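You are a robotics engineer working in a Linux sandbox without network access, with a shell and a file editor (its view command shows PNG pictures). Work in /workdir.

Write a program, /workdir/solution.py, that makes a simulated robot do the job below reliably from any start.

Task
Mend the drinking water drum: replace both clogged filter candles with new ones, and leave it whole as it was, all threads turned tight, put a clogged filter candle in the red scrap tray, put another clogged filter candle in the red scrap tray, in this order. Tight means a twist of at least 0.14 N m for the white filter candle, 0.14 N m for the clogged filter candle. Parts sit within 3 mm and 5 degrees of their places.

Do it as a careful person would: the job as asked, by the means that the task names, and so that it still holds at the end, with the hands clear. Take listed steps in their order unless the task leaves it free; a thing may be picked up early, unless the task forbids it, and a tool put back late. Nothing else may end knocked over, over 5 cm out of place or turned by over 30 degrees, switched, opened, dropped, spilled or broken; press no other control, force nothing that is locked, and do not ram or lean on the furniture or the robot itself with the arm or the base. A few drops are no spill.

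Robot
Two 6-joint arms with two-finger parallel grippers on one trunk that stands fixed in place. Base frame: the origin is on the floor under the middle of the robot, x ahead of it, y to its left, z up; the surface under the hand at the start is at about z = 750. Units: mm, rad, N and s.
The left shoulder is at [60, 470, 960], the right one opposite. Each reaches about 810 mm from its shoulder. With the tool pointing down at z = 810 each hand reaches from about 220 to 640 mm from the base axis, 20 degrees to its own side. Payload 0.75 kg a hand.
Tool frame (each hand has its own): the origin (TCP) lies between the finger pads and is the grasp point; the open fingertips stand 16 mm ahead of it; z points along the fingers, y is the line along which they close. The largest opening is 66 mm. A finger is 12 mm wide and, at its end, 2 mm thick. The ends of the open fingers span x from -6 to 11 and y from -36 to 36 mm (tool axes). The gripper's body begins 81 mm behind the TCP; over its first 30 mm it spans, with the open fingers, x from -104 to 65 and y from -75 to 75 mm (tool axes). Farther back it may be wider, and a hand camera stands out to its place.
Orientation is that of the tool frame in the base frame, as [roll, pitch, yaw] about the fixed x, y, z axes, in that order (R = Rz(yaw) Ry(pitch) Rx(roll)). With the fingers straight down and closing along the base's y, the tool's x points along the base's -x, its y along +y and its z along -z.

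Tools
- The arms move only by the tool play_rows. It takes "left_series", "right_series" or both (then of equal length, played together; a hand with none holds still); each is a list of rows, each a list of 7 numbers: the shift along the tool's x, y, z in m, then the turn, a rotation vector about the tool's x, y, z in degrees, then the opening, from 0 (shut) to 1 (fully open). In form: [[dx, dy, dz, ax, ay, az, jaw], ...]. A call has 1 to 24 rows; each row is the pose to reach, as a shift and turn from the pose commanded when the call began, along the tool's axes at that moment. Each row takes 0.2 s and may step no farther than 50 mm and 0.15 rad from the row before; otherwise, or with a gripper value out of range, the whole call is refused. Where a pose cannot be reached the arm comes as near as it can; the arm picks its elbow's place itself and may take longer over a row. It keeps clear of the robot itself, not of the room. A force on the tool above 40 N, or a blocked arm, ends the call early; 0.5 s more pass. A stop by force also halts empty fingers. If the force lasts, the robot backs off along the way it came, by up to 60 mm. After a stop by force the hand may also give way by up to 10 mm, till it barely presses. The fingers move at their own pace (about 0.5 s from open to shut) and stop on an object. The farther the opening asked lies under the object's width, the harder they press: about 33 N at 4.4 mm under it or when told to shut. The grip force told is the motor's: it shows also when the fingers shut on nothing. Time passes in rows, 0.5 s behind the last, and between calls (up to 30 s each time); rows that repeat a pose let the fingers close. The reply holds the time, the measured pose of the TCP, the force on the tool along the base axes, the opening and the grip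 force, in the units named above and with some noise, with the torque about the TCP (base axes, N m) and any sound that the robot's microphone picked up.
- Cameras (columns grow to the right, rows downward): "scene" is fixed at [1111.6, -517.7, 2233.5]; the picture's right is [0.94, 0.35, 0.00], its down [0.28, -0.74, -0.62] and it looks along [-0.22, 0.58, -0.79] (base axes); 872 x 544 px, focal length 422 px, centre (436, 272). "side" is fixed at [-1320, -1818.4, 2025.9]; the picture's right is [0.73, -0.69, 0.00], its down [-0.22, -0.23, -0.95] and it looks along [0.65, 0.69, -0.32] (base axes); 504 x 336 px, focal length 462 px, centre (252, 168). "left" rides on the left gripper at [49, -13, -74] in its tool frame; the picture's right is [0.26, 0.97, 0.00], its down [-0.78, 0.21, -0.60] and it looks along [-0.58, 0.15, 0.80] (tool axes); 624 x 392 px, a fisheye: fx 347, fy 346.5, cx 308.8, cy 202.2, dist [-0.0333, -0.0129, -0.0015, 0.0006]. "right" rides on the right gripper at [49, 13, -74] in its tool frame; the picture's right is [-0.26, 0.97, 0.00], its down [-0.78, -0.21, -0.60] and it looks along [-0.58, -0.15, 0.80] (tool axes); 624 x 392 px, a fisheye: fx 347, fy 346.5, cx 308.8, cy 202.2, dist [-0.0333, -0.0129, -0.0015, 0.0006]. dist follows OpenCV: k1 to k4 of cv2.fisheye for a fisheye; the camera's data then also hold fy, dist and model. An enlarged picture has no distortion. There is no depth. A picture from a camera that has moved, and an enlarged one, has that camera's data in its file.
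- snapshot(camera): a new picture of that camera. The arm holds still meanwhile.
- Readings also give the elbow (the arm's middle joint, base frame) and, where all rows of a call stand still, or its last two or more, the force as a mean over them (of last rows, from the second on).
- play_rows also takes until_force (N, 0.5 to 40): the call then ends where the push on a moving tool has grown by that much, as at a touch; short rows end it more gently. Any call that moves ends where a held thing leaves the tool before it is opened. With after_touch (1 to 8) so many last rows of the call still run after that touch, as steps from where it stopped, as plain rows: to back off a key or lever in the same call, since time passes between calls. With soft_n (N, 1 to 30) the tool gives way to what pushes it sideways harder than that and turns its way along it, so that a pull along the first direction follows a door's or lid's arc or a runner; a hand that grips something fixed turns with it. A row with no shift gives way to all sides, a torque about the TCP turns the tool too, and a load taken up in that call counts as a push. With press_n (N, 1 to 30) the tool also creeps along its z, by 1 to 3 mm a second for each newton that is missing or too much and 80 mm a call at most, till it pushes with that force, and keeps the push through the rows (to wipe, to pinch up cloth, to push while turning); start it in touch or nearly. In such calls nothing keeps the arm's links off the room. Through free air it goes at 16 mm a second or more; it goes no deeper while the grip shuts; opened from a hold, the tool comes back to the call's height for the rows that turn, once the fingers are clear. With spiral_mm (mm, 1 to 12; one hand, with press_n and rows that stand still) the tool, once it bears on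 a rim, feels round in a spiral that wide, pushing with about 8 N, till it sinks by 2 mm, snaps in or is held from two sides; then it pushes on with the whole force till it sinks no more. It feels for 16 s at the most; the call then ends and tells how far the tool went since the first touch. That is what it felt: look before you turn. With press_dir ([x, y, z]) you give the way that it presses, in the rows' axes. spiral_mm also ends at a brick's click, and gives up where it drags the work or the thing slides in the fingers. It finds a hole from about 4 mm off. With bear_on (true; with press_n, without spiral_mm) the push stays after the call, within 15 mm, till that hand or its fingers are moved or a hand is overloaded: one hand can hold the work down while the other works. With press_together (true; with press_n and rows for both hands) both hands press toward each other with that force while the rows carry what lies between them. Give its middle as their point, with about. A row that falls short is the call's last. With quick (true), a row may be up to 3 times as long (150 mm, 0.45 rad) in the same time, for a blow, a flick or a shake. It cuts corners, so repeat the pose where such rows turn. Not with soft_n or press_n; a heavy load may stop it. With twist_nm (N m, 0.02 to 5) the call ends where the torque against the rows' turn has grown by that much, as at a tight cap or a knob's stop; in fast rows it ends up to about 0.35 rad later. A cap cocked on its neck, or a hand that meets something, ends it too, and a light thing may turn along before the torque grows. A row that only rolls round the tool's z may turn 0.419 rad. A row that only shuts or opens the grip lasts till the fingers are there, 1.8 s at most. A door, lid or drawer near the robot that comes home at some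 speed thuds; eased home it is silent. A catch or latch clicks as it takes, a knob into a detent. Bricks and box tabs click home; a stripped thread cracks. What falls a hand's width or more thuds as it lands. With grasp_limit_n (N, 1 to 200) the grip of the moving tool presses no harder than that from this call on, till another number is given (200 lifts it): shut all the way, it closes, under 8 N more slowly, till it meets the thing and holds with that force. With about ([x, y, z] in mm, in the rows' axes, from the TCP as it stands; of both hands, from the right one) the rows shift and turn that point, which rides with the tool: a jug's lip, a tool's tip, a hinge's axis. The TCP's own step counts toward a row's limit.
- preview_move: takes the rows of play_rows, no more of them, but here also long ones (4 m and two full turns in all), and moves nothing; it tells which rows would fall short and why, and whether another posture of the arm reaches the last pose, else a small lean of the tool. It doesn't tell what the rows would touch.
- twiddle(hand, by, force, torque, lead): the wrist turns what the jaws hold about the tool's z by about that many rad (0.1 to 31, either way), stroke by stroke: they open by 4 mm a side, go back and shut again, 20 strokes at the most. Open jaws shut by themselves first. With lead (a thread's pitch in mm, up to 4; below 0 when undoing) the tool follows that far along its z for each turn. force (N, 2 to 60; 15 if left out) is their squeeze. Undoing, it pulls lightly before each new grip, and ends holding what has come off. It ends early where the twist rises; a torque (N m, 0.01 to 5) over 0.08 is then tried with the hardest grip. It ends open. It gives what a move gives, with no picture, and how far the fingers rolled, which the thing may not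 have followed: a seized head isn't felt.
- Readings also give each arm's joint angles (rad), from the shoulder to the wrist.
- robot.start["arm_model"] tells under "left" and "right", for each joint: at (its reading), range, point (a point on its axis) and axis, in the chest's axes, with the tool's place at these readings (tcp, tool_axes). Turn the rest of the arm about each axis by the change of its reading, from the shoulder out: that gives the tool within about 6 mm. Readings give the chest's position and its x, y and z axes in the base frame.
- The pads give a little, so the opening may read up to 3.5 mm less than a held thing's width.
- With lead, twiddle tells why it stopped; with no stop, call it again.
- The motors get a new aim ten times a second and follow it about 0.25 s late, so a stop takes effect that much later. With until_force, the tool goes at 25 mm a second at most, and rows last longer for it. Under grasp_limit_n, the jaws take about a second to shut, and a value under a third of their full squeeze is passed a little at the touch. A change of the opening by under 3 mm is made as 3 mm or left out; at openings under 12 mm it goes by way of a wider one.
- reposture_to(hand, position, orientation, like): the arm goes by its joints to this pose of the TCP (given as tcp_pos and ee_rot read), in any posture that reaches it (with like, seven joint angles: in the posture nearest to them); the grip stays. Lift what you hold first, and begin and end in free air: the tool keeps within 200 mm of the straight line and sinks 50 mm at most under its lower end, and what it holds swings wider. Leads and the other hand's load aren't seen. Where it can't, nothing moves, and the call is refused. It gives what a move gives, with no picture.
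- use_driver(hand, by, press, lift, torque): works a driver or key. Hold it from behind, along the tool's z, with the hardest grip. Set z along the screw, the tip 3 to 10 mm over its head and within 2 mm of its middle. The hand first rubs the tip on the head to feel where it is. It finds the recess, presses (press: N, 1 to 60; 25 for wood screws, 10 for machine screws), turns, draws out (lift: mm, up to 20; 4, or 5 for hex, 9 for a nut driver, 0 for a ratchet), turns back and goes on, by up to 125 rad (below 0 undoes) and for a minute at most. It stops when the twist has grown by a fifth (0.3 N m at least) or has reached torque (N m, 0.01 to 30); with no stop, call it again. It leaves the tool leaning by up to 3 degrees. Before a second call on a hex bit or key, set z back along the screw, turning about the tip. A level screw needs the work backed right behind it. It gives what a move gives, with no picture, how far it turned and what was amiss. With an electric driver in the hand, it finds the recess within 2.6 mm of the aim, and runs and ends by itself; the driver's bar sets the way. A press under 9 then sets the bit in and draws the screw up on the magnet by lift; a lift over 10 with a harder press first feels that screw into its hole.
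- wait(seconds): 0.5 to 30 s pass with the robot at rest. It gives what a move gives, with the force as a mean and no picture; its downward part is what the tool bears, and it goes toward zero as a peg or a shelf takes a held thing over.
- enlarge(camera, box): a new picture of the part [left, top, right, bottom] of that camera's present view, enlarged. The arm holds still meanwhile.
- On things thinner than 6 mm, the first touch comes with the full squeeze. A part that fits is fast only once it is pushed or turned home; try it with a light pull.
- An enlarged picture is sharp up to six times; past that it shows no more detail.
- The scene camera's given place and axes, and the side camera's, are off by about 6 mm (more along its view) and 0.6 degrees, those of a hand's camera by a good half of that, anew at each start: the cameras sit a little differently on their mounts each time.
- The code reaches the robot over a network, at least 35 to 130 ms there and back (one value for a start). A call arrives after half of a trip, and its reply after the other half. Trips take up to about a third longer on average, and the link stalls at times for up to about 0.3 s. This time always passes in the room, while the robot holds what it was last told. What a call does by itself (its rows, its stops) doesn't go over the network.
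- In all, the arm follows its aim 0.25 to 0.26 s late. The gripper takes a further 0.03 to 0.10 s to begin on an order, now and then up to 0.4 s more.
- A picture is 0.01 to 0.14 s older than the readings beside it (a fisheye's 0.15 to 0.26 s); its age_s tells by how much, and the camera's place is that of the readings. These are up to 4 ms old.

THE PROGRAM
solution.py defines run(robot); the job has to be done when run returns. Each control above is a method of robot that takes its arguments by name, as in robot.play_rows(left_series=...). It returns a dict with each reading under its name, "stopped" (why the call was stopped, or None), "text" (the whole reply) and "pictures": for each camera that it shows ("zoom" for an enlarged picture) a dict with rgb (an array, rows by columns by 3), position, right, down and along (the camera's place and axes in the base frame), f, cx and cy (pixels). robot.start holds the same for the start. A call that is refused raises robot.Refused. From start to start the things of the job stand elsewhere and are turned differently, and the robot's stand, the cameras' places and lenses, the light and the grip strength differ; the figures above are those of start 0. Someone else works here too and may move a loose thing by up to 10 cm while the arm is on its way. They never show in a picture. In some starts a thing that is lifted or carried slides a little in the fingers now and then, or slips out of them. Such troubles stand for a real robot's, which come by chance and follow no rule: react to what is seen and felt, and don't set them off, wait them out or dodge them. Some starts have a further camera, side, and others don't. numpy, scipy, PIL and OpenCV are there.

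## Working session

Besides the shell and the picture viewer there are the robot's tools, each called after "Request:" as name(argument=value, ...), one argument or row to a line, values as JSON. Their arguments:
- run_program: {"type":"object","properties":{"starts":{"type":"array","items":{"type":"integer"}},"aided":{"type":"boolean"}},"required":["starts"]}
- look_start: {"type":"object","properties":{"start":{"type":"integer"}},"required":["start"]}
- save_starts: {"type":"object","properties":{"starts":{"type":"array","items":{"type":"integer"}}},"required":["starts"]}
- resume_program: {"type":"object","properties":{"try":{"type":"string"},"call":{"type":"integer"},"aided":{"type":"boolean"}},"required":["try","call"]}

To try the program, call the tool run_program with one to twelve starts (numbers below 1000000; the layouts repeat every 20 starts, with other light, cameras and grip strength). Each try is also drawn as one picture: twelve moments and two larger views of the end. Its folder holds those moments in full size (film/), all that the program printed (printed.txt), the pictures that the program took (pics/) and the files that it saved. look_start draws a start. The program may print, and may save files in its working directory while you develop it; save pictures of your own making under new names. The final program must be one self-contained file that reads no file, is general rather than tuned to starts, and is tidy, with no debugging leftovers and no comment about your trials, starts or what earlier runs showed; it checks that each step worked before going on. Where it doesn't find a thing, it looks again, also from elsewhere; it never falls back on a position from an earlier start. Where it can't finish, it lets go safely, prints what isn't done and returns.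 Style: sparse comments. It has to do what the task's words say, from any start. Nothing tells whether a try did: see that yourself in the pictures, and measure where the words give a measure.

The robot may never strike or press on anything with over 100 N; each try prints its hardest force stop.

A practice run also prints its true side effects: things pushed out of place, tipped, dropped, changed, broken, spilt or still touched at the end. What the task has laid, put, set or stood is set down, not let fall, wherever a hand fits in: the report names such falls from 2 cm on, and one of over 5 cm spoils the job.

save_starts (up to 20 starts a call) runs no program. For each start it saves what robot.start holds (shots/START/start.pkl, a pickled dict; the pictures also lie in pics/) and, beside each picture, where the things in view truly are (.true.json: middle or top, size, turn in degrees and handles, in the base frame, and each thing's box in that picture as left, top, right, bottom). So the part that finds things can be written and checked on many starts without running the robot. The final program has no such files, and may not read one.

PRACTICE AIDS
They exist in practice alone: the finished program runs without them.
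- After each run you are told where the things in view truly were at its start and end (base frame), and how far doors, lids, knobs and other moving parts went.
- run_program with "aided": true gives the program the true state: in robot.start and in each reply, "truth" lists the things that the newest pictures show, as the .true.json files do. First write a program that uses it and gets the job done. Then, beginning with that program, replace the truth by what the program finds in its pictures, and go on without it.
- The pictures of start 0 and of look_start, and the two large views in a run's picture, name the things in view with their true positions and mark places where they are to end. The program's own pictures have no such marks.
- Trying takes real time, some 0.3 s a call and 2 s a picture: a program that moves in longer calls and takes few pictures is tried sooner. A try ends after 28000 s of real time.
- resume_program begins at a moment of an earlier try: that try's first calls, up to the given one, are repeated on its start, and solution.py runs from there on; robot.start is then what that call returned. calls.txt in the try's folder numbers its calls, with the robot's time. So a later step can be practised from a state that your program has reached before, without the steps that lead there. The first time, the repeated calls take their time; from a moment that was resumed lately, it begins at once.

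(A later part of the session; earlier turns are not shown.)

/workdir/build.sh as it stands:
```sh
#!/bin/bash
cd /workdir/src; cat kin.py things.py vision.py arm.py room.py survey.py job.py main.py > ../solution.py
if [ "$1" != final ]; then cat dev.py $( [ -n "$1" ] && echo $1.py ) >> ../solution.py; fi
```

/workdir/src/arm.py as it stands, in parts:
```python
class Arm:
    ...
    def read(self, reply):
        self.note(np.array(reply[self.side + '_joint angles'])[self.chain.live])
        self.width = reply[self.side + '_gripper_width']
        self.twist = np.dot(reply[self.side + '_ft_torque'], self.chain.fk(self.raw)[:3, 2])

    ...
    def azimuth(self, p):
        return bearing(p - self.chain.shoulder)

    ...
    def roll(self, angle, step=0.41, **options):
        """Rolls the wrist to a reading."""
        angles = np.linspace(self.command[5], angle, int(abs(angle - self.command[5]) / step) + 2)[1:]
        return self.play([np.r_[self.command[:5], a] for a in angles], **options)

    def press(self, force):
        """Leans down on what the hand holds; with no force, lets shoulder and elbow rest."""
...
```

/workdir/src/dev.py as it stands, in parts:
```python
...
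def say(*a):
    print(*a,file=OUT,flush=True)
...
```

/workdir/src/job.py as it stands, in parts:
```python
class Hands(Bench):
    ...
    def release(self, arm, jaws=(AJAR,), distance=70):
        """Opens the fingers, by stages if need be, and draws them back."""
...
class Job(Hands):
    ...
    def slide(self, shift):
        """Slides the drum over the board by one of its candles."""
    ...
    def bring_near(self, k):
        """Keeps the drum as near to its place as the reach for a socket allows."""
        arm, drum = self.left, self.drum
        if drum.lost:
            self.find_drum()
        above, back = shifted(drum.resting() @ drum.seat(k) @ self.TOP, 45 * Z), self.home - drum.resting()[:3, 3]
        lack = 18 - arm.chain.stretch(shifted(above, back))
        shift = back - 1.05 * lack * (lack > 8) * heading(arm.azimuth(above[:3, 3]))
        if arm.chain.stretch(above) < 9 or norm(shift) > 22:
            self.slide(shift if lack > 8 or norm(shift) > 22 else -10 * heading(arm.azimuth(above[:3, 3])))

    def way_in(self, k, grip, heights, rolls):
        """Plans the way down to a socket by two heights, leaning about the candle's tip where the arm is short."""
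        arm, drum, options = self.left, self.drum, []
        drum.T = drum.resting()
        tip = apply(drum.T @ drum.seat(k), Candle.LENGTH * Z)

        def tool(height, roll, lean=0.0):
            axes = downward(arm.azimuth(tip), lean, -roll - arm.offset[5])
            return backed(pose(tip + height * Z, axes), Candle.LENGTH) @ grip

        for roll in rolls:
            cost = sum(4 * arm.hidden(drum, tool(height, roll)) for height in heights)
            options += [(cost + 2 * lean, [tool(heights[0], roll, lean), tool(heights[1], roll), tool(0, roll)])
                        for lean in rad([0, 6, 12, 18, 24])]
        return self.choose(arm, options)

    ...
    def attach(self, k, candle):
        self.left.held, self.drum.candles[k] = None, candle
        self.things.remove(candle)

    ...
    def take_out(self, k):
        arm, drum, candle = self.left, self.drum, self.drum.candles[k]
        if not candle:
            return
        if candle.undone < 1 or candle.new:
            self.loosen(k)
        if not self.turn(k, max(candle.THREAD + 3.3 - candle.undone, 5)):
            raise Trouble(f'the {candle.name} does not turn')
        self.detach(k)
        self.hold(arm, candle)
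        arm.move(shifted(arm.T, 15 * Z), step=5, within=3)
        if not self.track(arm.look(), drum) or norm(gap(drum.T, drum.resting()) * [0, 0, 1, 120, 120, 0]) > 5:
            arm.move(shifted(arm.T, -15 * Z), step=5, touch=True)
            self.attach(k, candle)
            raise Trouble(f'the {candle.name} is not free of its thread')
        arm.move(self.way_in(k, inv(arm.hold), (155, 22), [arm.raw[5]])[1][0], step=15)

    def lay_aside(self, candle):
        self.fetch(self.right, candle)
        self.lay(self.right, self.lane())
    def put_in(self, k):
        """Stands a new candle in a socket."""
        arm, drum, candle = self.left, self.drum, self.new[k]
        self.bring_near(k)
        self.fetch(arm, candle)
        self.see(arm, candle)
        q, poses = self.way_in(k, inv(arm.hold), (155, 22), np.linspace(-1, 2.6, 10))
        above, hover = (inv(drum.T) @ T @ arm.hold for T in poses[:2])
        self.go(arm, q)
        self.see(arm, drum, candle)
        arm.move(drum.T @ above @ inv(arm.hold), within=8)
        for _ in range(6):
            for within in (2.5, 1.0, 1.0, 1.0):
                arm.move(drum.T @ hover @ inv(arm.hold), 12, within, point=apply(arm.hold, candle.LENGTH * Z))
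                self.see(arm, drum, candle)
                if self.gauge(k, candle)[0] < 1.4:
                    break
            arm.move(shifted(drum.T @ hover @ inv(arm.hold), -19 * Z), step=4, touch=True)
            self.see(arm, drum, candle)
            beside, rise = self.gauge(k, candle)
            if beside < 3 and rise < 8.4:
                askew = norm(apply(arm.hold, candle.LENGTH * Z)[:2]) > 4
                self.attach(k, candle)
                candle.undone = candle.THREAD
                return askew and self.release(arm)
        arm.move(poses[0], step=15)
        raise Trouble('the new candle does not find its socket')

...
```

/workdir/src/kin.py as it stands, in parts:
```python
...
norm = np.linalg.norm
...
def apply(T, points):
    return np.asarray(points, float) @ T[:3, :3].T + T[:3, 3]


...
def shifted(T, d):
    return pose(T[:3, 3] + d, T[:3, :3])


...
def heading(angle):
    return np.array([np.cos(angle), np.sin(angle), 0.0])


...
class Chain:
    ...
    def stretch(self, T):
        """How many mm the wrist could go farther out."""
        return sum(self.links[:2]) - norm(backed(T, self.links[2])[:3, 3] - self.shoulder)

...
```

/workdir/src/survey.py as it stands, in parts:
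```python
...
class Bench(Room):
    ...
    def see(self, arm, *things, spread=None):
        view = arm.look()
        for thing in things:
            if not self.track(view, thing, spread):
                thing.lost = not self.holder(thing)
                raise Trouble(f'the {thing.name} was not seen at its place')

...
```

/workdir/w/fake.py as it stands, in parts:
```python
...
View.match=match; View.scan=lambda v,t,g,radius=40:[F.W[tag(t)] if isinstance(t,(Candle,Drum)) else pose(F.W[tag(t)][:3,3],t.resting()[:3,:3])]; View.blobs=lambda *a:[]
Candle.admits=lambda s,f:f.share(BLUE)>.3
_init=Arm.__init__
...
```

```bash
cd /workdir; sed -i 's/^Candle.admits=lambda s,f:f.share(BLUE)>.3/Candle.admits=lambda s,f:f.share(BLUE)>.3; Candle.has_colour=lambda *a:True/' w/fake.py
python - <<'E'
import re
p='src/job.py'; s=open(p).read()
old=s[s.index("        lack = 18 - arm.chain.stretch(shifted(above, back))"):s.index("    def way_in")]
new='''        lack = 18 - arm.chain.stretch(shifted(above, back))
        shift = back - 1.05 * lack * (lack > 4) * heading(arm.azimuth(above[:3, 3]))
        if arm.chain.stretch(above) < 9 or norm(shift) > 22:
            self.slide(shift)

'''
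s=s.replace(old,new)
s=s.replace('''                askew = norm(apply(arm.hold, candle.LENGTH * Z)[:2]) > 4
                self.attach(k, candle)
                candle.undone = candle.THREAD
                return askew and self.release(arm)
''','''                self.attach(k, candle)
                candle.undone = candle.THREAD
                if norm(apply(arm.hold, candle.LENGTH * Z)[:2]) > 4:
                    self.release(arm)
                return
''')
open(p,'w').write(s)
E
./build.sh; ls shots; (python w/fake.py 0; python w/fake.py 2; python w/fake.py 10; python w/fake.py 19) > w/a.txt 2>&1 & (python w/fake.py 1; python w/fake.py 5; python w/fake.py 7;  python w/fake.py 12) > w/b.txt 2>&1; wait; cat w/a.txt w/b.txt
```

```text
0
1
10
11
12
13
14
15
16
17
18
19
2
3
4
5
6
7
8
9
Done.
0 t 817 calls 530 {'new0': [0, 0], 'new1': [1, 0]} {'lid': [0.0, -0.0, 210.0], 'clogged0': [4.0, -43.0, 25.0], 'clogged1': [4.0, 43.0, 25.0]}
Done.
2 t 824 calls 537 {'new0': [0, 0], 'new1': [1, 0]} {'lid': [0.0, -0.0, 210.0], 'clogged0': [4.0, 43.0, 25.0], 'clogged1': [-4.0, -43.0, 25.0]}
Done.
10 t 841 calls 554 {'new0': [0, np.float64(6.661338147750939e-16)], 'new1': [1, 0]} {'lid': [-0.0, 0.0, 210.0], 'clogged0': [-4.0, 43.0, 25.0], 'clogged1': [-4.0, -43.0, 25.0]}
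Done.
19 t 822 calls 536 {'new0': [0, 0], 'new1': [1, 0]} {'lid': [0.0, -0.0, 210.0], 'clogged0': [4.0, 43.0, 25.0], 'clogged1': [4.0, -43.0, 25.0]}
Done.
1 t 831 calls 535 {'new0': [0, 0], 'new1': [1, 0]} {'lid': [0.0, -0.0, 210.0], 'clogged0': [-4.0, -43.0, 25.0], 'clogged1': [4.0, 43.0, 25.0]}
Done.
5 t 835 calls 540 {'new0': [0, 0], 'new1': [1, 0]} {'lid': [0.0, -0.0, 210.0], 'clogged0': [4.0, 43.0, 25.0], 'clogged1': [4.0, -43.0, 25.0]}
Done.
7 t 820 calls 531 {'new0': [0, 0], 'new1': [1, 0]} {'lid': [0.0, -0.0, 210.0], 'clogged0': [4.0, 43.0, 25.0], 'clogged1': [4.0, -43.0, 25.0]}
Done.
12 t 830 calls 538 {'new0': [0, 0], 'new1': [1, 0]} {'lid': [0.0, -0.0, 210.0], 'clogged0': [4.0, 43.0, 25.0], 'clogged1': [4.0, -43.0, 25.0]}
```

```bash
cd /workdir; cat > src/m9.py <<'E'
_snug=Job.snug
def _test(s,k):
    r=_snug(s,k)
    if r and k==0 and not DEV.get('tested'):
        DEV['tested']=1; arm=s.left; out=[]
        arm.roll(arm.raw[5]); arm.press(14)
        for i in range(22):
            arm.roll(arm.command[5]+0.03); s.drum.candles[k].undone+=0.03; out.append((round(float(arm.raw[5]),3),round(float(arm.twist),2)))
        say('   BREAK',out); s.see(arm,s.drum,spread=s.TURNED)
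        r=_snug(s,k)
    return r
Job.snug=_test
E
./build.sh m9; python w/fake.py 11
```

```text
Done.
11 t 832 calls 576 {'new0': [0, 0], 'new1': [1, 0]} {'lid': [0.0, -0.0, 210.0], 'clogged0': [4.0, -43.0, 25.0], 'clogged1': [-4.0, 43.0, 25.0]}
```

Request:
run_program(
  starts=[20,21,22,25,26,27,30,31,32,39],
  aided=true,
)

```text
start 20: the program ran to its end; ended at 1140 s after 758 calls; force stops 0; side effects: none; picture: runs/014_start20/film.png
truly, at the start (base frame, mm): drum lid middle [430.0, 250.0, 930.0], turned -90.0 degrees; white filter candle middle [335.0, -195.0, 826.0], turned -90.0 degrees; white filter candle middle [335.0, -285.0, 826.0], turned -90.0 degrees; scrap top [473.0, -235.0, 763.0], turned -90.0 degrees; filter drum middle [430.0, 250.0, 838.0], turned -90.0 degrees; red scrap tray middle [473.0, -235.0, 786.0], turned -90.0 degrees; filter board middle [565.0, 50.0, 762.0], turned -90.0 degrees
truly, at the end (base frame, mm): drum lid middle [438.0, 253.0, 930.0], turned -90.0 degrees; white filter candle middle [436.0, 304.0, 849.0], turned 70.0 degrees; white filter candle middle [436.0, 204.0, 849.0], turned 2.0 degrees; clogged filter candle middle [473.0, -278.0, 787.0], turned -84.0 degrees; clogged filter candle middle [481.0, -191.0, 787.0], turned 87.0 degrees; scrap top [476.0, -233.0, 763.0], turned -90.0 degrees
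Done.

start 21: the program ran to its end; ended at 1253 s after 798 calls; force stops 0; side effects: none; picture: runs/014_start21/film.png
truly, at the start (base frame, mm): drum lid middle [430.0, 150.0, 930.0], turned -90.0 degrees; white filter candle middle [335.0, -295.0, 826.0], turned -90.0 degrees; white filter candle middle [335.0, -385.0, 826.0], turned -90.0 degrees; scrap top [473.0, -335.0, 763.0], turned -90.0 degrees; red scrap tray middle [473.0, -335.0, 786.0], turned -90.0 degrees; filter board middle [565.0, -50.0, 762.0], turned -90.0 degrees
truly, at the end (base frame, mm): drum lid middle [432.0, 156.0, 930.0], turned -105.0 degrees; white filter candle middle [444.0, 204.0, 849.0], turned 109.0 degrees; white filter candle middle [416.0, 108.0, 849.0], turned -1.0 degrees; clogged filter candle middle [476.0, -286.0, 787.0], turned 93.0 degrees; clogged filter candle middle [474.0, -379.0, 787.0], turned -99.0 degrees; scrap top [473.0, -333.0, 763.0], turned -90.0 degrees
Done.

start 22: the program ran to its end; ended at 315 s after 145 calls; force stops 0; side effects: none; picture: runs/014_start22/film.png
truly, at the start (base frame, mm): drum lid middle [530.0, 250.0, 930.0], turned -90.0 degrees; white filter candle middle [435.0, -195.0, 826.0], turned -90.0 degrees; white filter candle middle [435.0, -285.0, 826.0], turned -90.0 degrees; scrap top [573.0, -235.0, 763.0], turned -90.0 degrees; red scrap tray middle [573.0, -235.0, 786.0], turned -90.0 degrees
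truly, at the end (base frame, mm): drum lid middle [702.0, 434.0, 780.0], turned -90.0 degrees; white filter candle middle [435.0, -195.0, 826.0], turned -90.0 degrees; white filter candle middle [435.0, -285.0, 826.0], turned -90.0 degrees; clogged filter candle middle [500.0, 286.0, 849.0], turned -73.0 degrees; clogged filter candle middle [530.0, 191.0, 855.0], turned 157.0 degrees; scrap top [573.0, -235.0, 763.0], turned -90.0 degrees
Trouble: the left hand has no room or reach.
Trouble: the left hand has no room or reach.
Trouble: the left hand has no room or reach.
Trouble: the left hand has no room or reach.
Trouble: the left hand has no room or reach.
Not done: unscrew the far clogged candle; lay it aside; screw a new candle tight into the far socket; unscrew the near clogged candle; lay it aside; screw a new candle tight into the near socket; put the lid back; put a clogged candle in the tray; put the other one in the tray; take the hands clear

start 25: the program ran to its end; ended at 640 s after 280 calls; force stops 1, the hardest at 40 N; side effects: wf old1 on the floor; wf new1 is still touched; picture: runs/014_start25/film.png
truly, at the start (base frame, mm): drum lid middle [480.0, 350.0, 930.0], turned -90.0 degrees; white filter candle middle [385.0, -95.0, 826.0], turned -90.0 degrees; white filter candle middle [385.0, -185.0, 826.0], turned -90.0 degrees; scrap top [523.0, -135.0, 763.0], turned -90.0 degrees; red scrap tray middle [523.0, -135.0, 786.0], turned -90.0 degrees; filter drum middle [480.0, 350.0, 838.0], turned -90.0 degrees
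truly, at the end (base frame, mm): drum lid middle [656.0, 526.0, 780.0], turned -90.0 degrees; white filter candle middle [385.0, -95.0, 826.0], turned -90.0 degrees; white filter candle middle [381.0, 35.0, 874.0], turned -19.0 degrees; clogged filter candle middle [478.0, 401.0, 849.0], turned -91.0 degrees; scrap top [523.0, -135.0, 763.0], turned -90.0 degrees; red scrap tray middle [523.0, -135.0, 786.0], turned -90.0 degrees; filter board middle [615.0, 150.0, 762.0], turned -90.0 degrees; filter drum middle [476.0, 351.0, 838.0], turned -91.0 degrees; filter leaflet middle [796.0, 144.0, 892.0], turned -90.0 degrees
Trouble: the right hand has no free way.
Trouble: the left hand has no free way.
Trouble: the new candle was not seen at its place.
Trouble: the new candle was not seen at its place.
Trouble: the new candle was not seen at its place.
Trouble: the right arm was stopped.
Trouble: the new candle was not seen at its place.
Trouble: the new candle was not seen at its place.
Trouble: the right hand has no room or reach.
e 1508, in attempt
    step(*arguments)
    ~~~~^^^^^^^^^^^^
  File "solution.py", line 1615, in logged
    if DEV['troubles']>DEV.get('most',9): raise RuntimeError('too many troubles')
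                                          ^^^^^^^^^^^^^^^^^^^^^^^^^^^^^^^^^^^^^^^
RuntimeError: too many troubles

start 26: the program ran to its end; ended at 1232 s after 770 calls; force stops 1, the hardest at 40 N; side effects: none; picture: runs/014_start26/film.png
truly, at the start (base frame, mm): drum lid middle [430.0, 200.0, 930.0], turned -90.0 degrees; white filter candle middle [335.0, -245.0, 826.0], turned -90.0 degrees; white filter candle middle [335.0, -335.0, 826.0], turned -90.0 degrees; scrap top [473.0, -285.0, 763.0], turned -90.0 degrees; filter drum middle [430.0, 200.0, 838.0], turned -90.0 degrees; red scrap tray middle [473.0, -285.0, 786.0], turned -90.0 degrees; filter board middle [565.0, 0.0, 762.0], turned -90.0 degrees
truly, at the end (base frame, mm): drum lid middle [425.0, 215.0, 930.0], turned -70.0 degrees; white filter candle middle [406.0, 261.0, 849.0], turned 65.0 degrees; white filter candle middle [440.0, 167.0, 849.0], turned 42.0 degrees; clogged filter candle middle [475.0, -239.0, 787.0], turned 91.0 degrees; clogged filter candle middle [477.0, -328.0, 787.0], turned 77.0 degrees; scrap top [476.0, -284.0, 763.0], turned -90.0 degrees
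Trouble: the clogged candle does not turn.
Trouble: the left hand has no room or reach.
Trouble: the left hand has no free way.
Done.

start 27: the program ran to its end; ended at 659 s after 403 calls; force stops 0; side effects: none; picture: runs/014_start27/film.png
truly, at the start (base frame, mm): drum lid middle [430.0, 350.0, 930.0], turned -90.0 degrees; white filter candle middle [335.0, -95.0, 826.0], turned -90.0 degrees; white filter candle middle [335.0, -185.0, 826.0], turned -90.0 degrees; scrap top [473.0, -135.0, 763.0], turned -90.0 degrees; filter drum middle [430.0, 350.0, 838.0], turned -90.0 degrees; red scrap tray middle [473.0, -135.0, 786.0], turned -90.0 degrees; filter board middle [565.0, 150.0, 762.0], turned -90.0 degrees
truly, at the end (base frame, mm): drum lid middle [621.0, 509.0, 780.0], turned -91.0 degrees; white filter candle middle [334.0, -94.0, 826.0], turned -90.0 degrees; white filter candle middle [406.0, 315.0, 849.0], turned 12.0 degrees; clogged filter candle middle [412.0, 415.0, 849.0], turned -93.0 degrees; clogged filter candle middle [375.0, 120.0, 784.0], turned 160.0 degrees; scrap top [472.0, -134.0, 763.0], turned -90.0 degrees
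Trouble: the left hand has no room or reach.
Trouble: the left hand has no room or reach.
Trouble: the left hand has no room or reach.
Trouble: the left hand has no room or reach.
Trouble: the left hand has no room or reach.
Not done: unscrew the near clogged candle; lay it aside; screw a new candle tight into the near socket; put the lid back; put a clogged candle in the tray; put the other one in the tray; take the hands clear

start 30: the program ran to its end; ended at 1302 s after 836 calls; force stops 1, the hardest at 40 N; side effects: none; picture: runs/014_start30/film.png
truly, at the start (base frame, mm): drum lid middle [530.0, 150.0, 930.0], turned -90.0 degrees; white filter candle middle [435.0, -295.0, 826.0], turned -90.0 degrees; white filter candle middle [435.0, -385.0, 826.0], turned -90.0 degrees; scrap top [573.0, -335.0, 763.0], turned -90.0 degrees
truly, at the end (base frame, mm): drum lid middle [536.0, 147.0, 930.0], turned -84.0 degrees; white filter candle middle [533.0, 199.0, 849.0], turned 26.0 degrees; white filter candle middle [539.0, 99.0, 849.0], turned 19.0 degrees; clogged filter candle middle [576.0, -270.0, 788.0], turned 92.0 degrees; clogged filter candle middle [582.0, -373.0, 787.0], turned 82.0 degrees; scrap top [573.0, -334.0, 763.0], turned -90.0 degrees
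Trouble: the left arm was stopped.
Trouble: the red scrap tray was not seen at its place.
Done.

start 31: the program ran to its end; ended at 1045 s after 682 calls; force stops 0; side effects: none; picture: runs/014_start31/film.png
truly, at the start (base frame, mm): drum lid middle [480.0, 200.0, 930.0], turned -90.0 degrees; white filter candle middle [385.0, -245.0, 826.0], turned -90.0 degrees; white filter candle middle [385.0, -335.0, 826.0], turned -90.0 degrees; scrap top [523.0, -285.0, 763.0], turned -90.0 degrees; filter drum middle [480.0, 200.0, 838.0], turned -90.0 degrees; red scrap tray middle [523.0, -285.0, 786.0], turned -90.0 degrees; filter board middle [615.0, 0.0, 762.0], turned -90.0 degrees
truly, at the end (base frame, mm): drum lid middle [657.0, 383.0, 780.0], turned -90.0 degrees; white filter candle middle [470.0, 267.0, 853.0], turned -32.0 degrees; white filter candle middle [466.0, 167.0, 849.0], turned 2.0 degrees; clogged filter candle middle [490.0, -91.0, 784.0], turned 142.0 degrees; clogged filter candle middle [459.0, 12.0, 783.0], turned 149.0 degrees; scrap top [522.0, -284.0, 763.0], turned -90.0 degrees
Trouble: the new candle was not seen at its place.
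Trouble: the left hand has no room or reach.
Trouble: the left hand has no room or reach.
Trouble: the left hand has no room or reach.
Trouble: the left hand has no room or reach.
Not done: screw a new candle tight into the near socket; put the lid back; put a clogged candle in the tray; put the other one in the tray; take the hands clear

start 32: the program ran to its end; ended at 1175 s after 740 calls; force stops 0; side effects: none; picture: runs/014_start32/film.png
truly, at the start (base frame, mm): drum lid middle [530.0, 300.0, 930.0], turned -90.0 degrees; white filter candle middle [435.0, -145.0, 826.0], turned -90.0 degrees; white filter candle middle [435.0, -235.0, 826.0], turned -90.0 degrees; scrap top [573.0, -185.0, 763.0], turned -90.0 degrees; red scrap tray middle [573.0, -185.0, 786.0], turned -90.0 degrees
truly, at the end (base frame, mm): drum lid middle [526.0, 306.0, 930.0], turned -88.0 degrees; white filter candle middle [523.0, 355.0, 849.0], turned -107.0 degrees; white filter candle middle [526.0, 255.0, 849.0], turned 62.0 degrees; clogged filter candle middle [581.0, -232.0, 787.0], turned 87.0 degrees; clogged filter candle middle [584.0, -138.0, 787.0], turned 109.0 degrees; scrap top [574.0, -184.0, 763.0], turned -90.0 degrees
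Done.

start 39: the program ran to its end; ended at 302 s after 128 calls; force stops 0; side effects: none; picture: runs/014_start39/film.png
truly, at the start (base frame, mm): drum lid middle [530.0, 350.0, 930.0], turned -90.0 degrees; white filter candle middle [435.0, -95.0, 826.0], turned -90.0 degrees; white filter candle middle [435.0, -185.0, 826.0], turned -90.0 degrees; scrap top [573.0, -135.0, 763.0], turned -90.0 degrees; filter drum middle [530.0, 350.0, 838.0], turned -90.0 degrees; red scrap tray middle [573.0, -135.0, 786.0], turned -90.0 degrees
truly, at the end (base frame, mm): drum lid middle [721.0, 511.0, 780.0], turned -89.0 degrees; white filter candle middle [435.0, -95.0, 826.0], turned -90.0 degrees; white filter candle middle [435.0, -185.0, 826.0], turned -90.0 degrees; clogged filter candle middle [481.0, 378.0, 849.0], turned -60.0 degrees; clogged filter candle middle [531.0, 292.0, 855.0], turned 149.0 degrees; scrap top [573.0, -135.0, 763.0], turned -90.0 degrees
Trouble: the left hand has no room or reach.
Trouble: the left hand has no room or reach.
Trouble: the left hand has no room or reach.
Trouble: the left hand has no room or reach.
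Trouble: the left hand has no room or reach.
Not done: unscrew the far clogged candle; lay it aside; screw a new candle tight into the far socket; unscrew the near clogged candle; lay it aside; screw a new candle tight into the near socket; put the lid back; put a clogged candle in the tray; put the other one in the tray; take the hands clear
```

```bash
cd /workdir; cat w/t.sh w/l.sh; cat w/r.py w/g.py; grep -n "==\|TROUBLE" runs/014_start22/log.txt; awk '/== take_out/{f=1} f' runs/014_start22/log.txt | cut -c1-260 | head -120
```

```text
#!/bin/bash
# t.sh RUN before : context of troubles
grep -v "SNAP" ../runs/$1/log.txt | sed 's/stops so far: [0-9]*, the hardest at [0-9]* N//' | cut -c1-${3:-200} | grep -B${2:-6} "TROUBLE"
#!/bin/bash
# l.sh RUN from to : log between calls
awk -v a=$2 -v b=$3 '/^#/{n=substr($1,2)+0} n>=a && n<=b' ../runs/$1/log.txt | sed 's/stops so far: [0-9]*, the hardest at [0-9]* N//' | cut -c1-${4:-220}
# helpers for full runs (3-tuple logs)
import pickle,sys,os,glob,json,time
os.environ['DEVLOG']='/dev/null'
from lib import grid
src=''.join(open(f'/workdir/src/{f}.py').read() for f in 'kin things vision arm room survey job'.split()); exec(src)
np.set_printoptions(precision=2,suppress=True,linewidth=200)
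class Run:
    def __init__(s,name):
        s.name=name; s.start,s.LOG,s.EV=pickle.load(open(f'/workdir/runs/{name}/log.pkl','rb'))
        class Rb: start=s.start
        s.Rb=Rb; s.job=j=Job(Rb)
        s.T=dict(lid=j.lid,tray=j.tray,drum=j.drum,**{f'new{k}':j.new[k] for k in (0,1)},**{f'clogged{k}':j.clogged[k] for k in (0,1)})
    def state(s,n):
        "job as it was when call n was made"
        e=s.LOG[n-1]; j=s.job
        j.things=[s.T[k] for k in e['things']]
        for k,(T,lost) in e['things'].items(): s.T[k].T,s.T[k].lost=T.copy(),lost
        j.drum.candles=[c and s.T[c[0]] for c in e['sockets']]
        for c in e['sockets']:
            if c: s.T[c[0]].undone=c[1]
        for a in j.arms:
            st=e['arms'][a.side]; a.raw,a.slack,a.width,a.command,a.hold,a.jaw=st['raw'],st['slack'],st['width'],st['command'],st['hold'],st['jaw']; a.correct(st['error']); a.held=st['held'] and s.T[st['held']]
        return e
    def view(s,n):
        e=s.state(n); a=s.job.arms[e['kw']['camera']=='right']; s.Rb.snapshot=lambda camera:e['r']
        v=a.look(); v.n=n; v.truth=e['r'].get('truth',[]); return v
def show(v,fits,sc=1,txt=''):
    im=v.lens['rgb'].copy(); im[v.open==0]=(im[v.open==0]*0.7+[0,0,50]).astype(np.uint8)
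    im=cv2.resize(im,None,fx=sc,fy=sc,interpolation=cv2.INTER_CUBIC if sc>1 else cv2.INTER_AREA)
    for f in fits:
        P,S,t=v.outline(f.thing,f.T)
        if not len(P): continue
        cl,pl=v.edges(P,S,t,6); H=(cl*np.exp(-pl**2/2)).max(1)
        for u,h in zip(v.pixels(P),H): cv2.circle(im,tuple(np.rint(((u+.5)*sc-.5)*16).astype(int)),int(16*max(1.2,sc*.9)),(0,255,0) if h>.4 else (255,0,255),-1,cv2.LINE_AA,4)
    cv2.putText(im,f"{getattr(v,'n','')} "+' '.join(f'{f.support:.2f}' for f in fits)+txt,(5,18),0,0.55,(255,255,0),2); return im
import sys
from lib import *
d='../runs/'+sys.argv[1]
s,LOG=pickle.load(open(d+"/log.pkl","rb"))[:2]
sc=float(sys.argv[3]); want=[int(a) for a in sys.argv[4:]]
T=[]
for e in LOG:
    if e['r'].get('pictures') and (not want or e['n'] in want):
        for c,p in e['r']['pictures'].items():
            im=p['rgb']; k=sc*624/im.shape[1]
            im=cv2.resize(im,None,fx=k,fy=k,interpolation=cv2.INTER_AREA if k<1 else cv2.INTER_CUBIC); cv2.putText(im,f"{e['n']}{c[0]}",(5,18),0,0.6,(0,255,0),2); T.append(im)
grid(T,int(sys.argv[2]),'o.png')
1:== wrapped [] try 0 t0
80:== open_drum [] try 0 t119.8
114:== find_sockets [] try 0 t171.8
126:== take_out [0] try 0 t193.1
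200:!! TROUBLE the left hand has no room or reach ['take_out', 'wrapped', 'turn', 'grip_socket', 'bring_near', 'slide', 'wrapped', 'choose']
204:== take_out [0] try 1 t304.9
205:!! TROUBLE the left hand has no room or reach ['take_out', 'wrapped', 'turn', 'grip_socket', 'bring_near', 'slide', 'wrapped', 'choose']
206:== take_out [0] try 2 t304.9
207:!! TROUBLE the left hand has no room or reach ['take_out', 'wrapped', 'turn', 'grip_socket', 'bring_near', 'slide', 'wrapped', 'choose']
208:== take_out [0] try 3 t304.9
209:!! TROUBLE the left hand has no room or reach ['take_out', 'wrapped', 'turn', 'grip_socket', 'bring_near', 'slide', 'wrapped', 'choose']
210:== take_out [0] try 4 t304.9
211:!! TROUBLE the left hand has no room or reach ['take_out', 'wrapped', 'turn', 'grip_socket', 'bring_near', 'slide', 'wrapped', 'choose']
212:== clear [] try 0 t304.9
== take_out [0] try 0 t193.1
     plan [ 0.54  0.55  1.08 -0.    1.41 -2.88] [523. 196. 890.] [ 0. -0. -1.]
#80 t198.6 close_on.grip l 2 [507.7, 253.8, 1080.8] q [0.36 0.36 1.04 0.23 1.54 1.48] F [21.8, -7.9, 9.9] tw -0.03 w 65.9
#81 t204.3 close_on.go l 24 [515.3, 234.7, 1039.4] q [ 0.43  0.43  1.06  0.11  1.48 -0.3 ] F [1.1, 0.4, 3.9] tw -0.01 w 65.9
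#82 t209.7 close_on.go l 24 [522.0, 212.0, 988.6] q [ 0.52  0.52  1.07 -0.02  1.41 -2.29] F [5.9, -3.5, 7.5] tw 0.01 w 65.9
#83 t212.9 close_on.go l 13 [521.6, 203.5, 971.0] q [ 0.55  0.55  1.08 -0.06  1.38 -2.96] F [1.9, -0.8, 3.9] tw -0.03 w 65.9
#84 SNAP l close_on.see drum[702,434,780]y-90t0 whit[435,-195,826]y-90t0 whit[435,-285,826]y-90t0 clog[530,300,849]y-90t0 clog[530,200,849]y-90t0 DRUM[530,250,838]y-90t0 filt[846,44,892]y-90t0
     track drum 0.78/365 [521.  244.7 839. ] tilt 0.4 yaw 90.8 err [-9.  -5.3  1. ] moved [-2.4 -1.9  1. ] 
#85 t214.7 close_on.move l 4 [528.6, 197.1, 929.6] q [ 0.55  0.72  0.92 -0.06  1.5  -2.91] F [-21.5, 14.0, -5.5] tw 0.04 w 65.9
#86 t215.7 close_on.move l 2 [530.0, 195.6, 931.8] q [ 0.55  0.72  0.89 -0.06  1.52 -2.94] F [-23.4, 15.2, -5.4] tw -0.02 w 65.9
#87 SNAP l close_on.see drum[702,434,780]y-90t0 whit[435,-195,826]y-90t0 whit[435,-285,826]y-90t0 clog[530,300,849]y-90t0 clog[530,200,849]y-90t0 DRUM[530,250,838]y-90t0 filt[846,44,892]y-90t0
     track drum 0.88/349 [521.5 245.3 839.5] tilt 0.5 yaw 90.8 err [-8.5 -4.7  1.5] moved [0.3 0.3 1.5] 
#88 t217.9 close_on.move l 6 [530.9, 194.3, 892.0] q [ 0.55  0.74  1.   -0.06  1.38 -2.92] F [4.9, -3.6, 6.7] tw 0.08 w 65.9
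#89 t218.9 close_on.move l 2 [529.3, 196.8, 886.6] q [ 0.55  0.74  1.01 -0.07  1.39 -2.91] F [-9.2, 5.7, 1.4] tw -0.01 w 65.9
#90 t219.9 close_on.move l 2 [529.7, 195.9, 886.6] q [ 0.55  0.74  1.01 -0.06  1.38 -2.93] F [14.3, -7.1, -3.1] tw -0.05 w 65.6
#91 t220.9 close_on.move l 2 [529.2, 194.3, 889.3] q [ 0.55  0.74  1.01 -0.05  1.38 -2.93] F [10.1, -5.4, -4.2] tw -0.02 w 65.9
#92 t222.2 close_on.grip l 2 [529.6, 194.7, 889.8] q [ 0.55  0.74  1.01 -0.05  1.38 -2.93] F [-2.2, 1.9, -2.6] tw -0.05 w 45.8
#93 t223.4 turn.press l 3 [529.6, 195.3, 889.3] q [ 0.55  0.74  1.02 -0.05  1.37 -2.93] F [21.1, -12.0, 24.1] tw -0.1 w 45.8
#94 t224.8 turn.roll l 4 [529.5, 195.3, 889.3] q [ 0.55  0.73  1.02 -0.05  1.37 -2.74] F [14.1, -4.9, 21.9] tw 0.24 w 45.8
     turn True undone 0.19
#95 SNAP l loosen.see drum[702,434,780]y-90t0 whit[435,-195,826]y-90t0 whit[435,-285,826]y-90t0 clog[530,298,849]y-90t0 clog[529,198,849]y-80t0 DRUM[529,248,838]y-90t0 filt[846,44,892]y-90t0
     track drum 0.83/261 [523.5 244.2 840. ] tilt 0.7 yaw 89.1 err [-5.5 -3.8  2. ] moved [ 2.  -1.4  2. ] 
#96 t226.1 turn.press l 2 [529.5, 195.3, 889.3] q [ 0.55  0.73  1.02 -0.05  1.37 -2.73] F [-3.1, 3.2, 17.9] tw 0.22 w 45.8
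#97 t228.5 turn.roll l 9 [529.5, 195.5, 889.3] q [ 0.55  0.74  1.   -0.05  1.39 -1.43] F [-8.6, 6.3, 18.3] tw 0.02 w 45.8
     turn True undone 1.49
#98 t231.3 turn.roll l 11 [529.6, 194.9, 890.2] q [ 0.55  0.74  1.01 -0.05  1.38  2.93] F [7.8, -3.6, 24.3] tw 0.0 w 45.8
#99 t232.4 release.press l 2 [529.3, 194.8, 890.6] q [ 0.55  0.73  1.01 -0.05  1.38  2.95] F [22.2, -11.7, 5.4] tw 0.06 w 45.8
#100 t233.6 release.grip l 2 [527.0, 193.4, 888.7] q [ 0.55  0.73  1.02 -0.04  1.38  2.95] F [18.5, -12.2, 1.8] tw 0.04 w 57.6
#101 t235.4 release.move l 6 [527.3, 192.2, 934.6] q [ 0.55  0.71  0.9  -0.05  1.51  2.95] F [1.1, -0.1, -6.8] tw -0.04 w 57.6
#102 t239.2 grip_socket.roll l 15 [528.2, 191.6, 939.2] q [ 0.55  0.71  0.9  -0.05  1.51 -2.95] F [0.0, -0.3, -5.0] tw -0.01 w 57.6
     plan [ 0.54  0.71  0.91  0.    1.52 -2.88] [523. 193. 891.] [ 0. -0. -1.]
#103 t240.5 close_on.grip l 2 [527.6, 191.8, 940.3] q [ 0.55  0.71  0.89 -0.05  1.52 -2.95] F [-7.4, 5.1, -7.3] tw 0.01 w 65.6
#104 t241.9 close_on.go l 4 [530.4, 195.1, 934.4] q [ 0.55  0.72  0.9  -0.05  1.51 -2.96] F [5.4, -3.9, 6.9] tw -0.05 w 65.6
#105 SNAP l close_on.see drum[702,434,780]y-90t0 whit[435,-195,826]y-90t0 whit[435,-285,826]y-90t0 clog[530,298,849]y-90t0 clog[529,198,850]y-114t0 DRUM[529,248,838]y-90t0 filt[846,44,892]y-90t0
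     track drum 0.86/344 [520.8 242.5 839.5] tilt 0.5 yaw 90.3 err [-8.2 -5.5  1.5] moved [-2.6 -1.3  1.5] 
#106 t244.0 close_on.move l 6 [528.4, 194.7, 890.7] q [ 0.55  0.73  1.01 -0.06  1.38 -2.91] F [5.7, -3.0, 5.3] tw 0.04 w 65.6
#107 t245.0 close_on.move l 2 [526.9, 194.7, 886.2] q [ 0.56  0.74  1.01 -0.06  1.39 -2.91] F [-21.2, 13.8, -2.9] tw 0.03 w 65.6
#108 t246.0 close_on.move l 2 [528.3, 191.3, 894.5] q [ 0.56  0.74  0.99 -0.06  1.4  -2.91] F [-2.8, 2.4, -8.0] tw -0.0 w 65.6
#109 t247.0 close_on.move l 2 [528.3, 193.7, 891.9] q [ 0.55  0.74  1.   -0.04  1.39 -2.95] F [7.2, -4.4, 5.4] tw -0.03 w 65.6
#110 t248.0 close_on.move l 2 [528.2, 194.1, 887.3] q [ 0.56  0.74  1.   -0.06  1.39 -2.92] F [-16.2, 11.7, -1.1] tw 0.06 w 65.6
#111 t249.0 close_on.move l 2 [530.2, 191.6, 892.0] q [ 0.56  0.74  0.99 -0.06  1.39 -2.91] F [-3.7, 2.9, -6.2] tw 0.04 w 65.6
#112 t250.7 close_on.grip l 2 [531.1, 192.4, 892.6] q [ 0.56  0.74  0.99 -0.07  1.39 -2.91] F [7.5, -4.4, -0.3] tw 0.02 w 45.4
#113 t254.4 turn.roll l 15 [529.8, 188.3, 894.2] q [ 0.56  0.74  0.98 -0.06  1.4   2.93] F [8.4, -6.8, 0.1] tw 0.03 w 45.4
#114 t255.4 release.press l 2 [529.8, 188.4, 894.1] q [ 0.56  0.74  0.98 -0.06  1.4   2.94] F [-21.0, 13.6, -3.2] tw 0.09 w 45.4
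#115 t256.6 release.grip l 2 [530.7, 188.0, 895.4] q [ 0.56  0.74  0.98 -0.06  1.4   2.94] F [-16.0, 9.4, -4.1] tw -0.02 w 57.6
#116 t258.4 release.move l 6 [530.5, 188.8, 941.3] q [ 0.56  0.73  0.85 -0.06  1.54  2.95] F [-4.1, 2.8, -9.9] tw -0.03 w 57.6
#117 t262.3 grip_socket.roll l 15 [531.7, 187.8, 946.2] q [ 0.56  0.72  0.85 -0.06  1.53 -2.95] F [17.0, -11.3, 2.6] tw -0.04 w 57.6
     plan [ 0.55  0.71  0.91  0.    1.53 -2.88] [521. 192. 893.] [ 0. -0. -1.]
#118 t263.5 close_on.grip l 2 [531.7, 187.9, 946.6] q [ 0.56  0.72  0.85 -0.06  1.53 -2.95] F [-2.8, 2.0, -5.4] tw -0.04 w 65.6
#119 t264.9 close_on.go l 4 [530.3, 191.8, 938.8] q [ 0.55  0.71  0.9  -0.05  1.51 -2.96] F [25.3, -16.2, 2.7] tw -0.03 w 65.6
#120 SNAP l close_on.see drum[702,434,780]y-90t0 whit[435,-195,826]y-90t0 whit[435,-285,826]y-90t0 clog[499,289,849]y-73t0 clog[528,193,852]y-140t0 DRUM[514,241,838]y-73t0 filt[846,44,892]y-90t0
     track drum 0.81/316 [506.3 237.3 839.8] tilt 0.7 yaw 107.3 err [-7.7 -3.7  1.8] moved [-14.6  -5.7   1.7] 
#121 t267.0 close_on.move l 6 [528.7, 189.4, 887.7] q [ 0.56  0.76  0.97 -0.07  1.41 -2.63] F [6.0, -3.0, 6.2] tw 0.05 w 65.6
#122 t268.1 close_on.move l 2 [529.2, 192.5, 888.6] q [ 0.56  0.76  0.98 -0.06  1.41 -2.63] F [21.7, -14.0, 0.6] tw 0.01 w 65.6
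#123 t269.1 close_on.move l 2 [528.2, 189.0, 891.9] q [ 0.56  0.75  0.98 -0.06  1.41 -2.66] F [14.5, -8.3, -1.4] tw -0.03 w 65.6
#124 t270.8 close_on.grip l 2 [528.2, 189.1, 892.2] q [ 0.56  0.75  0.98 -0.06  1.41 -2.66] F [-0.6, 0.6, -2.9] tw 0.02 w 46.1
#125 t274.2 turn.roll l 14 [528.1, 188.1, 893.5] q [ 0.56  0.74  0.98 -0.05  1.4   2.93] F [25.2, -13.6, 2.2] tw 0.04 w 46.1
#126 t275.2 release.press l 2 [528.1, 188.1, 893.4] q [ 0.56  0.74  0.99 -0.05  1.4   2.95] F [20.3, -10.4, 3.8] tw 0.08 w 46.1
#127 t276.4 release.grip l 2 [526.8, 187.1, 892.4] q [ 0.56  0.74  0.99 -0.05  1.39  2.95] F [16.4, -10.9, 2.5] tw 0.03 w 57.0
#128 t278.3 release.move l 6 [525.4, 186.6, 936.5] q [ 0.56  0.72  0.89 -0.05  1.52  2.95] F [-2.4, 0.7, -8.6] tw -0.03 w 57.0
#129 t281.9 grip_socket.roll l 15 [527.0, 185.7, 944.6] q [ 0.56  0.72  0.86 -0.05  1.54 -2.94] F [15.6, -9.4, 1.2] tw -0.01 w 57.0
     plan [ 0.55  0.72  0.89 -0.    1.54 -2.88] [521. 189. 894.] [ 0. -0. -1.]
#130 t283.3 close_on.grip l 2 [527.3, 185.4, 944.8] q [ 0.56  0.72  0.86 -0.05  1.54 -2.95] F [8.0, -4.9, -1.2] tw 0.03 w 65.9
#131 t284.7 close_on.go l 4 [530.2, 187.2, 936.5] q [ 0.56  0.72  0.88 -0.05  1.51 -2.96] F [5.2, -4.2, 7.7] tw -0.01 w 65.9
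#132 SNAP l close_on.see drum[702,434,780]y-90t0 whit[435,-195,826]y-90t0 whit[435,-285,826]y-90t0 clog[498,287,849]y-73t0 clog[528,191,853]y-179t0 DRUM[513,239,838]y-73t0 filt[846,44,892]y-90t0
     track drum 0.88/315 [505.4 234.7 839.8] tilt 0.7 yaw 108.1 err [-7.6 -4.3  1.8] moved [-0.9 -2.5  1.8] 
#133 t286.8 close_on.move l 6 [526.7, 186.2, 892.7] q [ 0.57  0.75  0.98 -0.07  1.41 -2.91] F [6.3, -2.7, 5.7] tw 0.03 w 65.9
#134 t287.8 close_on.move l 2 [529.7, 188.1, 894.1] q [ 0.56  0.76  0.96 -0.07  1.41 -2.94] F [-21.7, 13.0, -3.0] tw 0.0 w 65.9
#135 t289.5 close_on.grip l 2 [529.9, 187.8, 894.5] q [ 0.56  0.76  0.95 -0.07  1.42 -2.94] F [-23.2, 11.7, 0.1] tw -0.03 w 45.8
#136 t293.1 turn.roll l 15 [530.8, 186.7, 895.2] q [ 0.56  0.76  0.95 -0.06  1.42  2.94] F [10.0, -5.6, 6.0] tw 0.02 w 45.8
#137 t294.1 release.press l 2 [530.8, 186.7, 895.2] q [ 0.56  0.76  0.95 -0.06  1.42  2.95] F [1.2, -1.1, 0.8] tw 0.01 w 45.8
#138 t295.3 release.grip l 2 [531.7, 187.9, 895.4] q [ 0.56  0.76  0.95 -0.07  1.42  2.95] F [1.2, -1.3, 0.2] tw -0.03 w 57.9
#139 t297.1 release.move l 6 [532.9, 186.7, 941.3] q [ 0.56  0.76  0.8  -0.07  1.58  2.94] F [-4.5, 1.8, -9.2] tw -0.02 w 57.9
#140 t300.8 grip_socket.roll l 15 [532.9, 187.5, 944.9] q [ 0.56  0.75  0.81 -0.07  1.57 -2.94] F [6.5, -4.3, -3.0] tw -0.02 w 57.9
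!! TROUBLE the left hand has no room or reach ['take_out', 'wrapped', 'turn', 'grip_socket', 'bring_near', 'slide', 'wrapped', 'choose']
#141 t301.9 release.press l 2 [532.1, 188.6, 943.7] q [ 0.56  0.74  0.81 -0.07  1.57 -2.95] F [18.5, -12.5, 4.9] tw -0.02 w 57.9
#142 t302.9 release.grip l 2 [531.9, 188.7, 943.6] q [ 0.56  0.74  0.81 -0.07  1.57 -2.95] F [16.4, -11.3, 4.3] tw -0.03 w 57.9
#143 t304.9 release.move l 7 [531.5, 187.8, 996.0] q [ 0.56  0.79  0.56 -0.06  1.78 -2.95] F [-27.2, 16.8, -9.9] tw -0.01 w 57.9
== take_out [0] try 1 t304.9
!! TROUBLE the left hand has no room or reach ['take_out', 'wrapped', 'turn', 'grip_socket', 'bring_near', 'slide', 'wrapped', 'choose']
== take_out [0] try 2 t304.9
!! TROUBLE the left hand has no room or reach ['take_out', 'wrapped', 'turn', 'grip_socket', 'bring_near', 'slide', 'wrapped', 'choose']
== take_out [0] try 3 t304.9
!! TROUBLE the left hand has no room or reach ['take_out', 'wrapped', 'turn', 'grip_socket', 'bring_near', 'slide', 'wrapped', 'choose']
== take_out [0] try 4 t304.9
!! TROUBLE the left hand has no room or reach ['take_out', 'wrapped', 'turn', 'grip_socket', 'bring_near', 'slide', 'wrapped', 'choose']
== clear [] try 0 t304.9
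#144 t310.8 park.go l 24 [454.5, 305.4, 1212.4] q [ 0.41  0.06  1.04 -0.04  1.61 -1.28] F [15.4, -6.8, 15.4] tw 0.0 w 57.9
#145 t315.2 park.go l 19 [335.2, 393.3, 1289.0] q [ 0.29 -0.49  1.4  -0.03  1.48 -0.07] F [6.5, -4.4, 14.0] tw 0.01 w 57.9
END t 315.2 real 761 cpu 46
```

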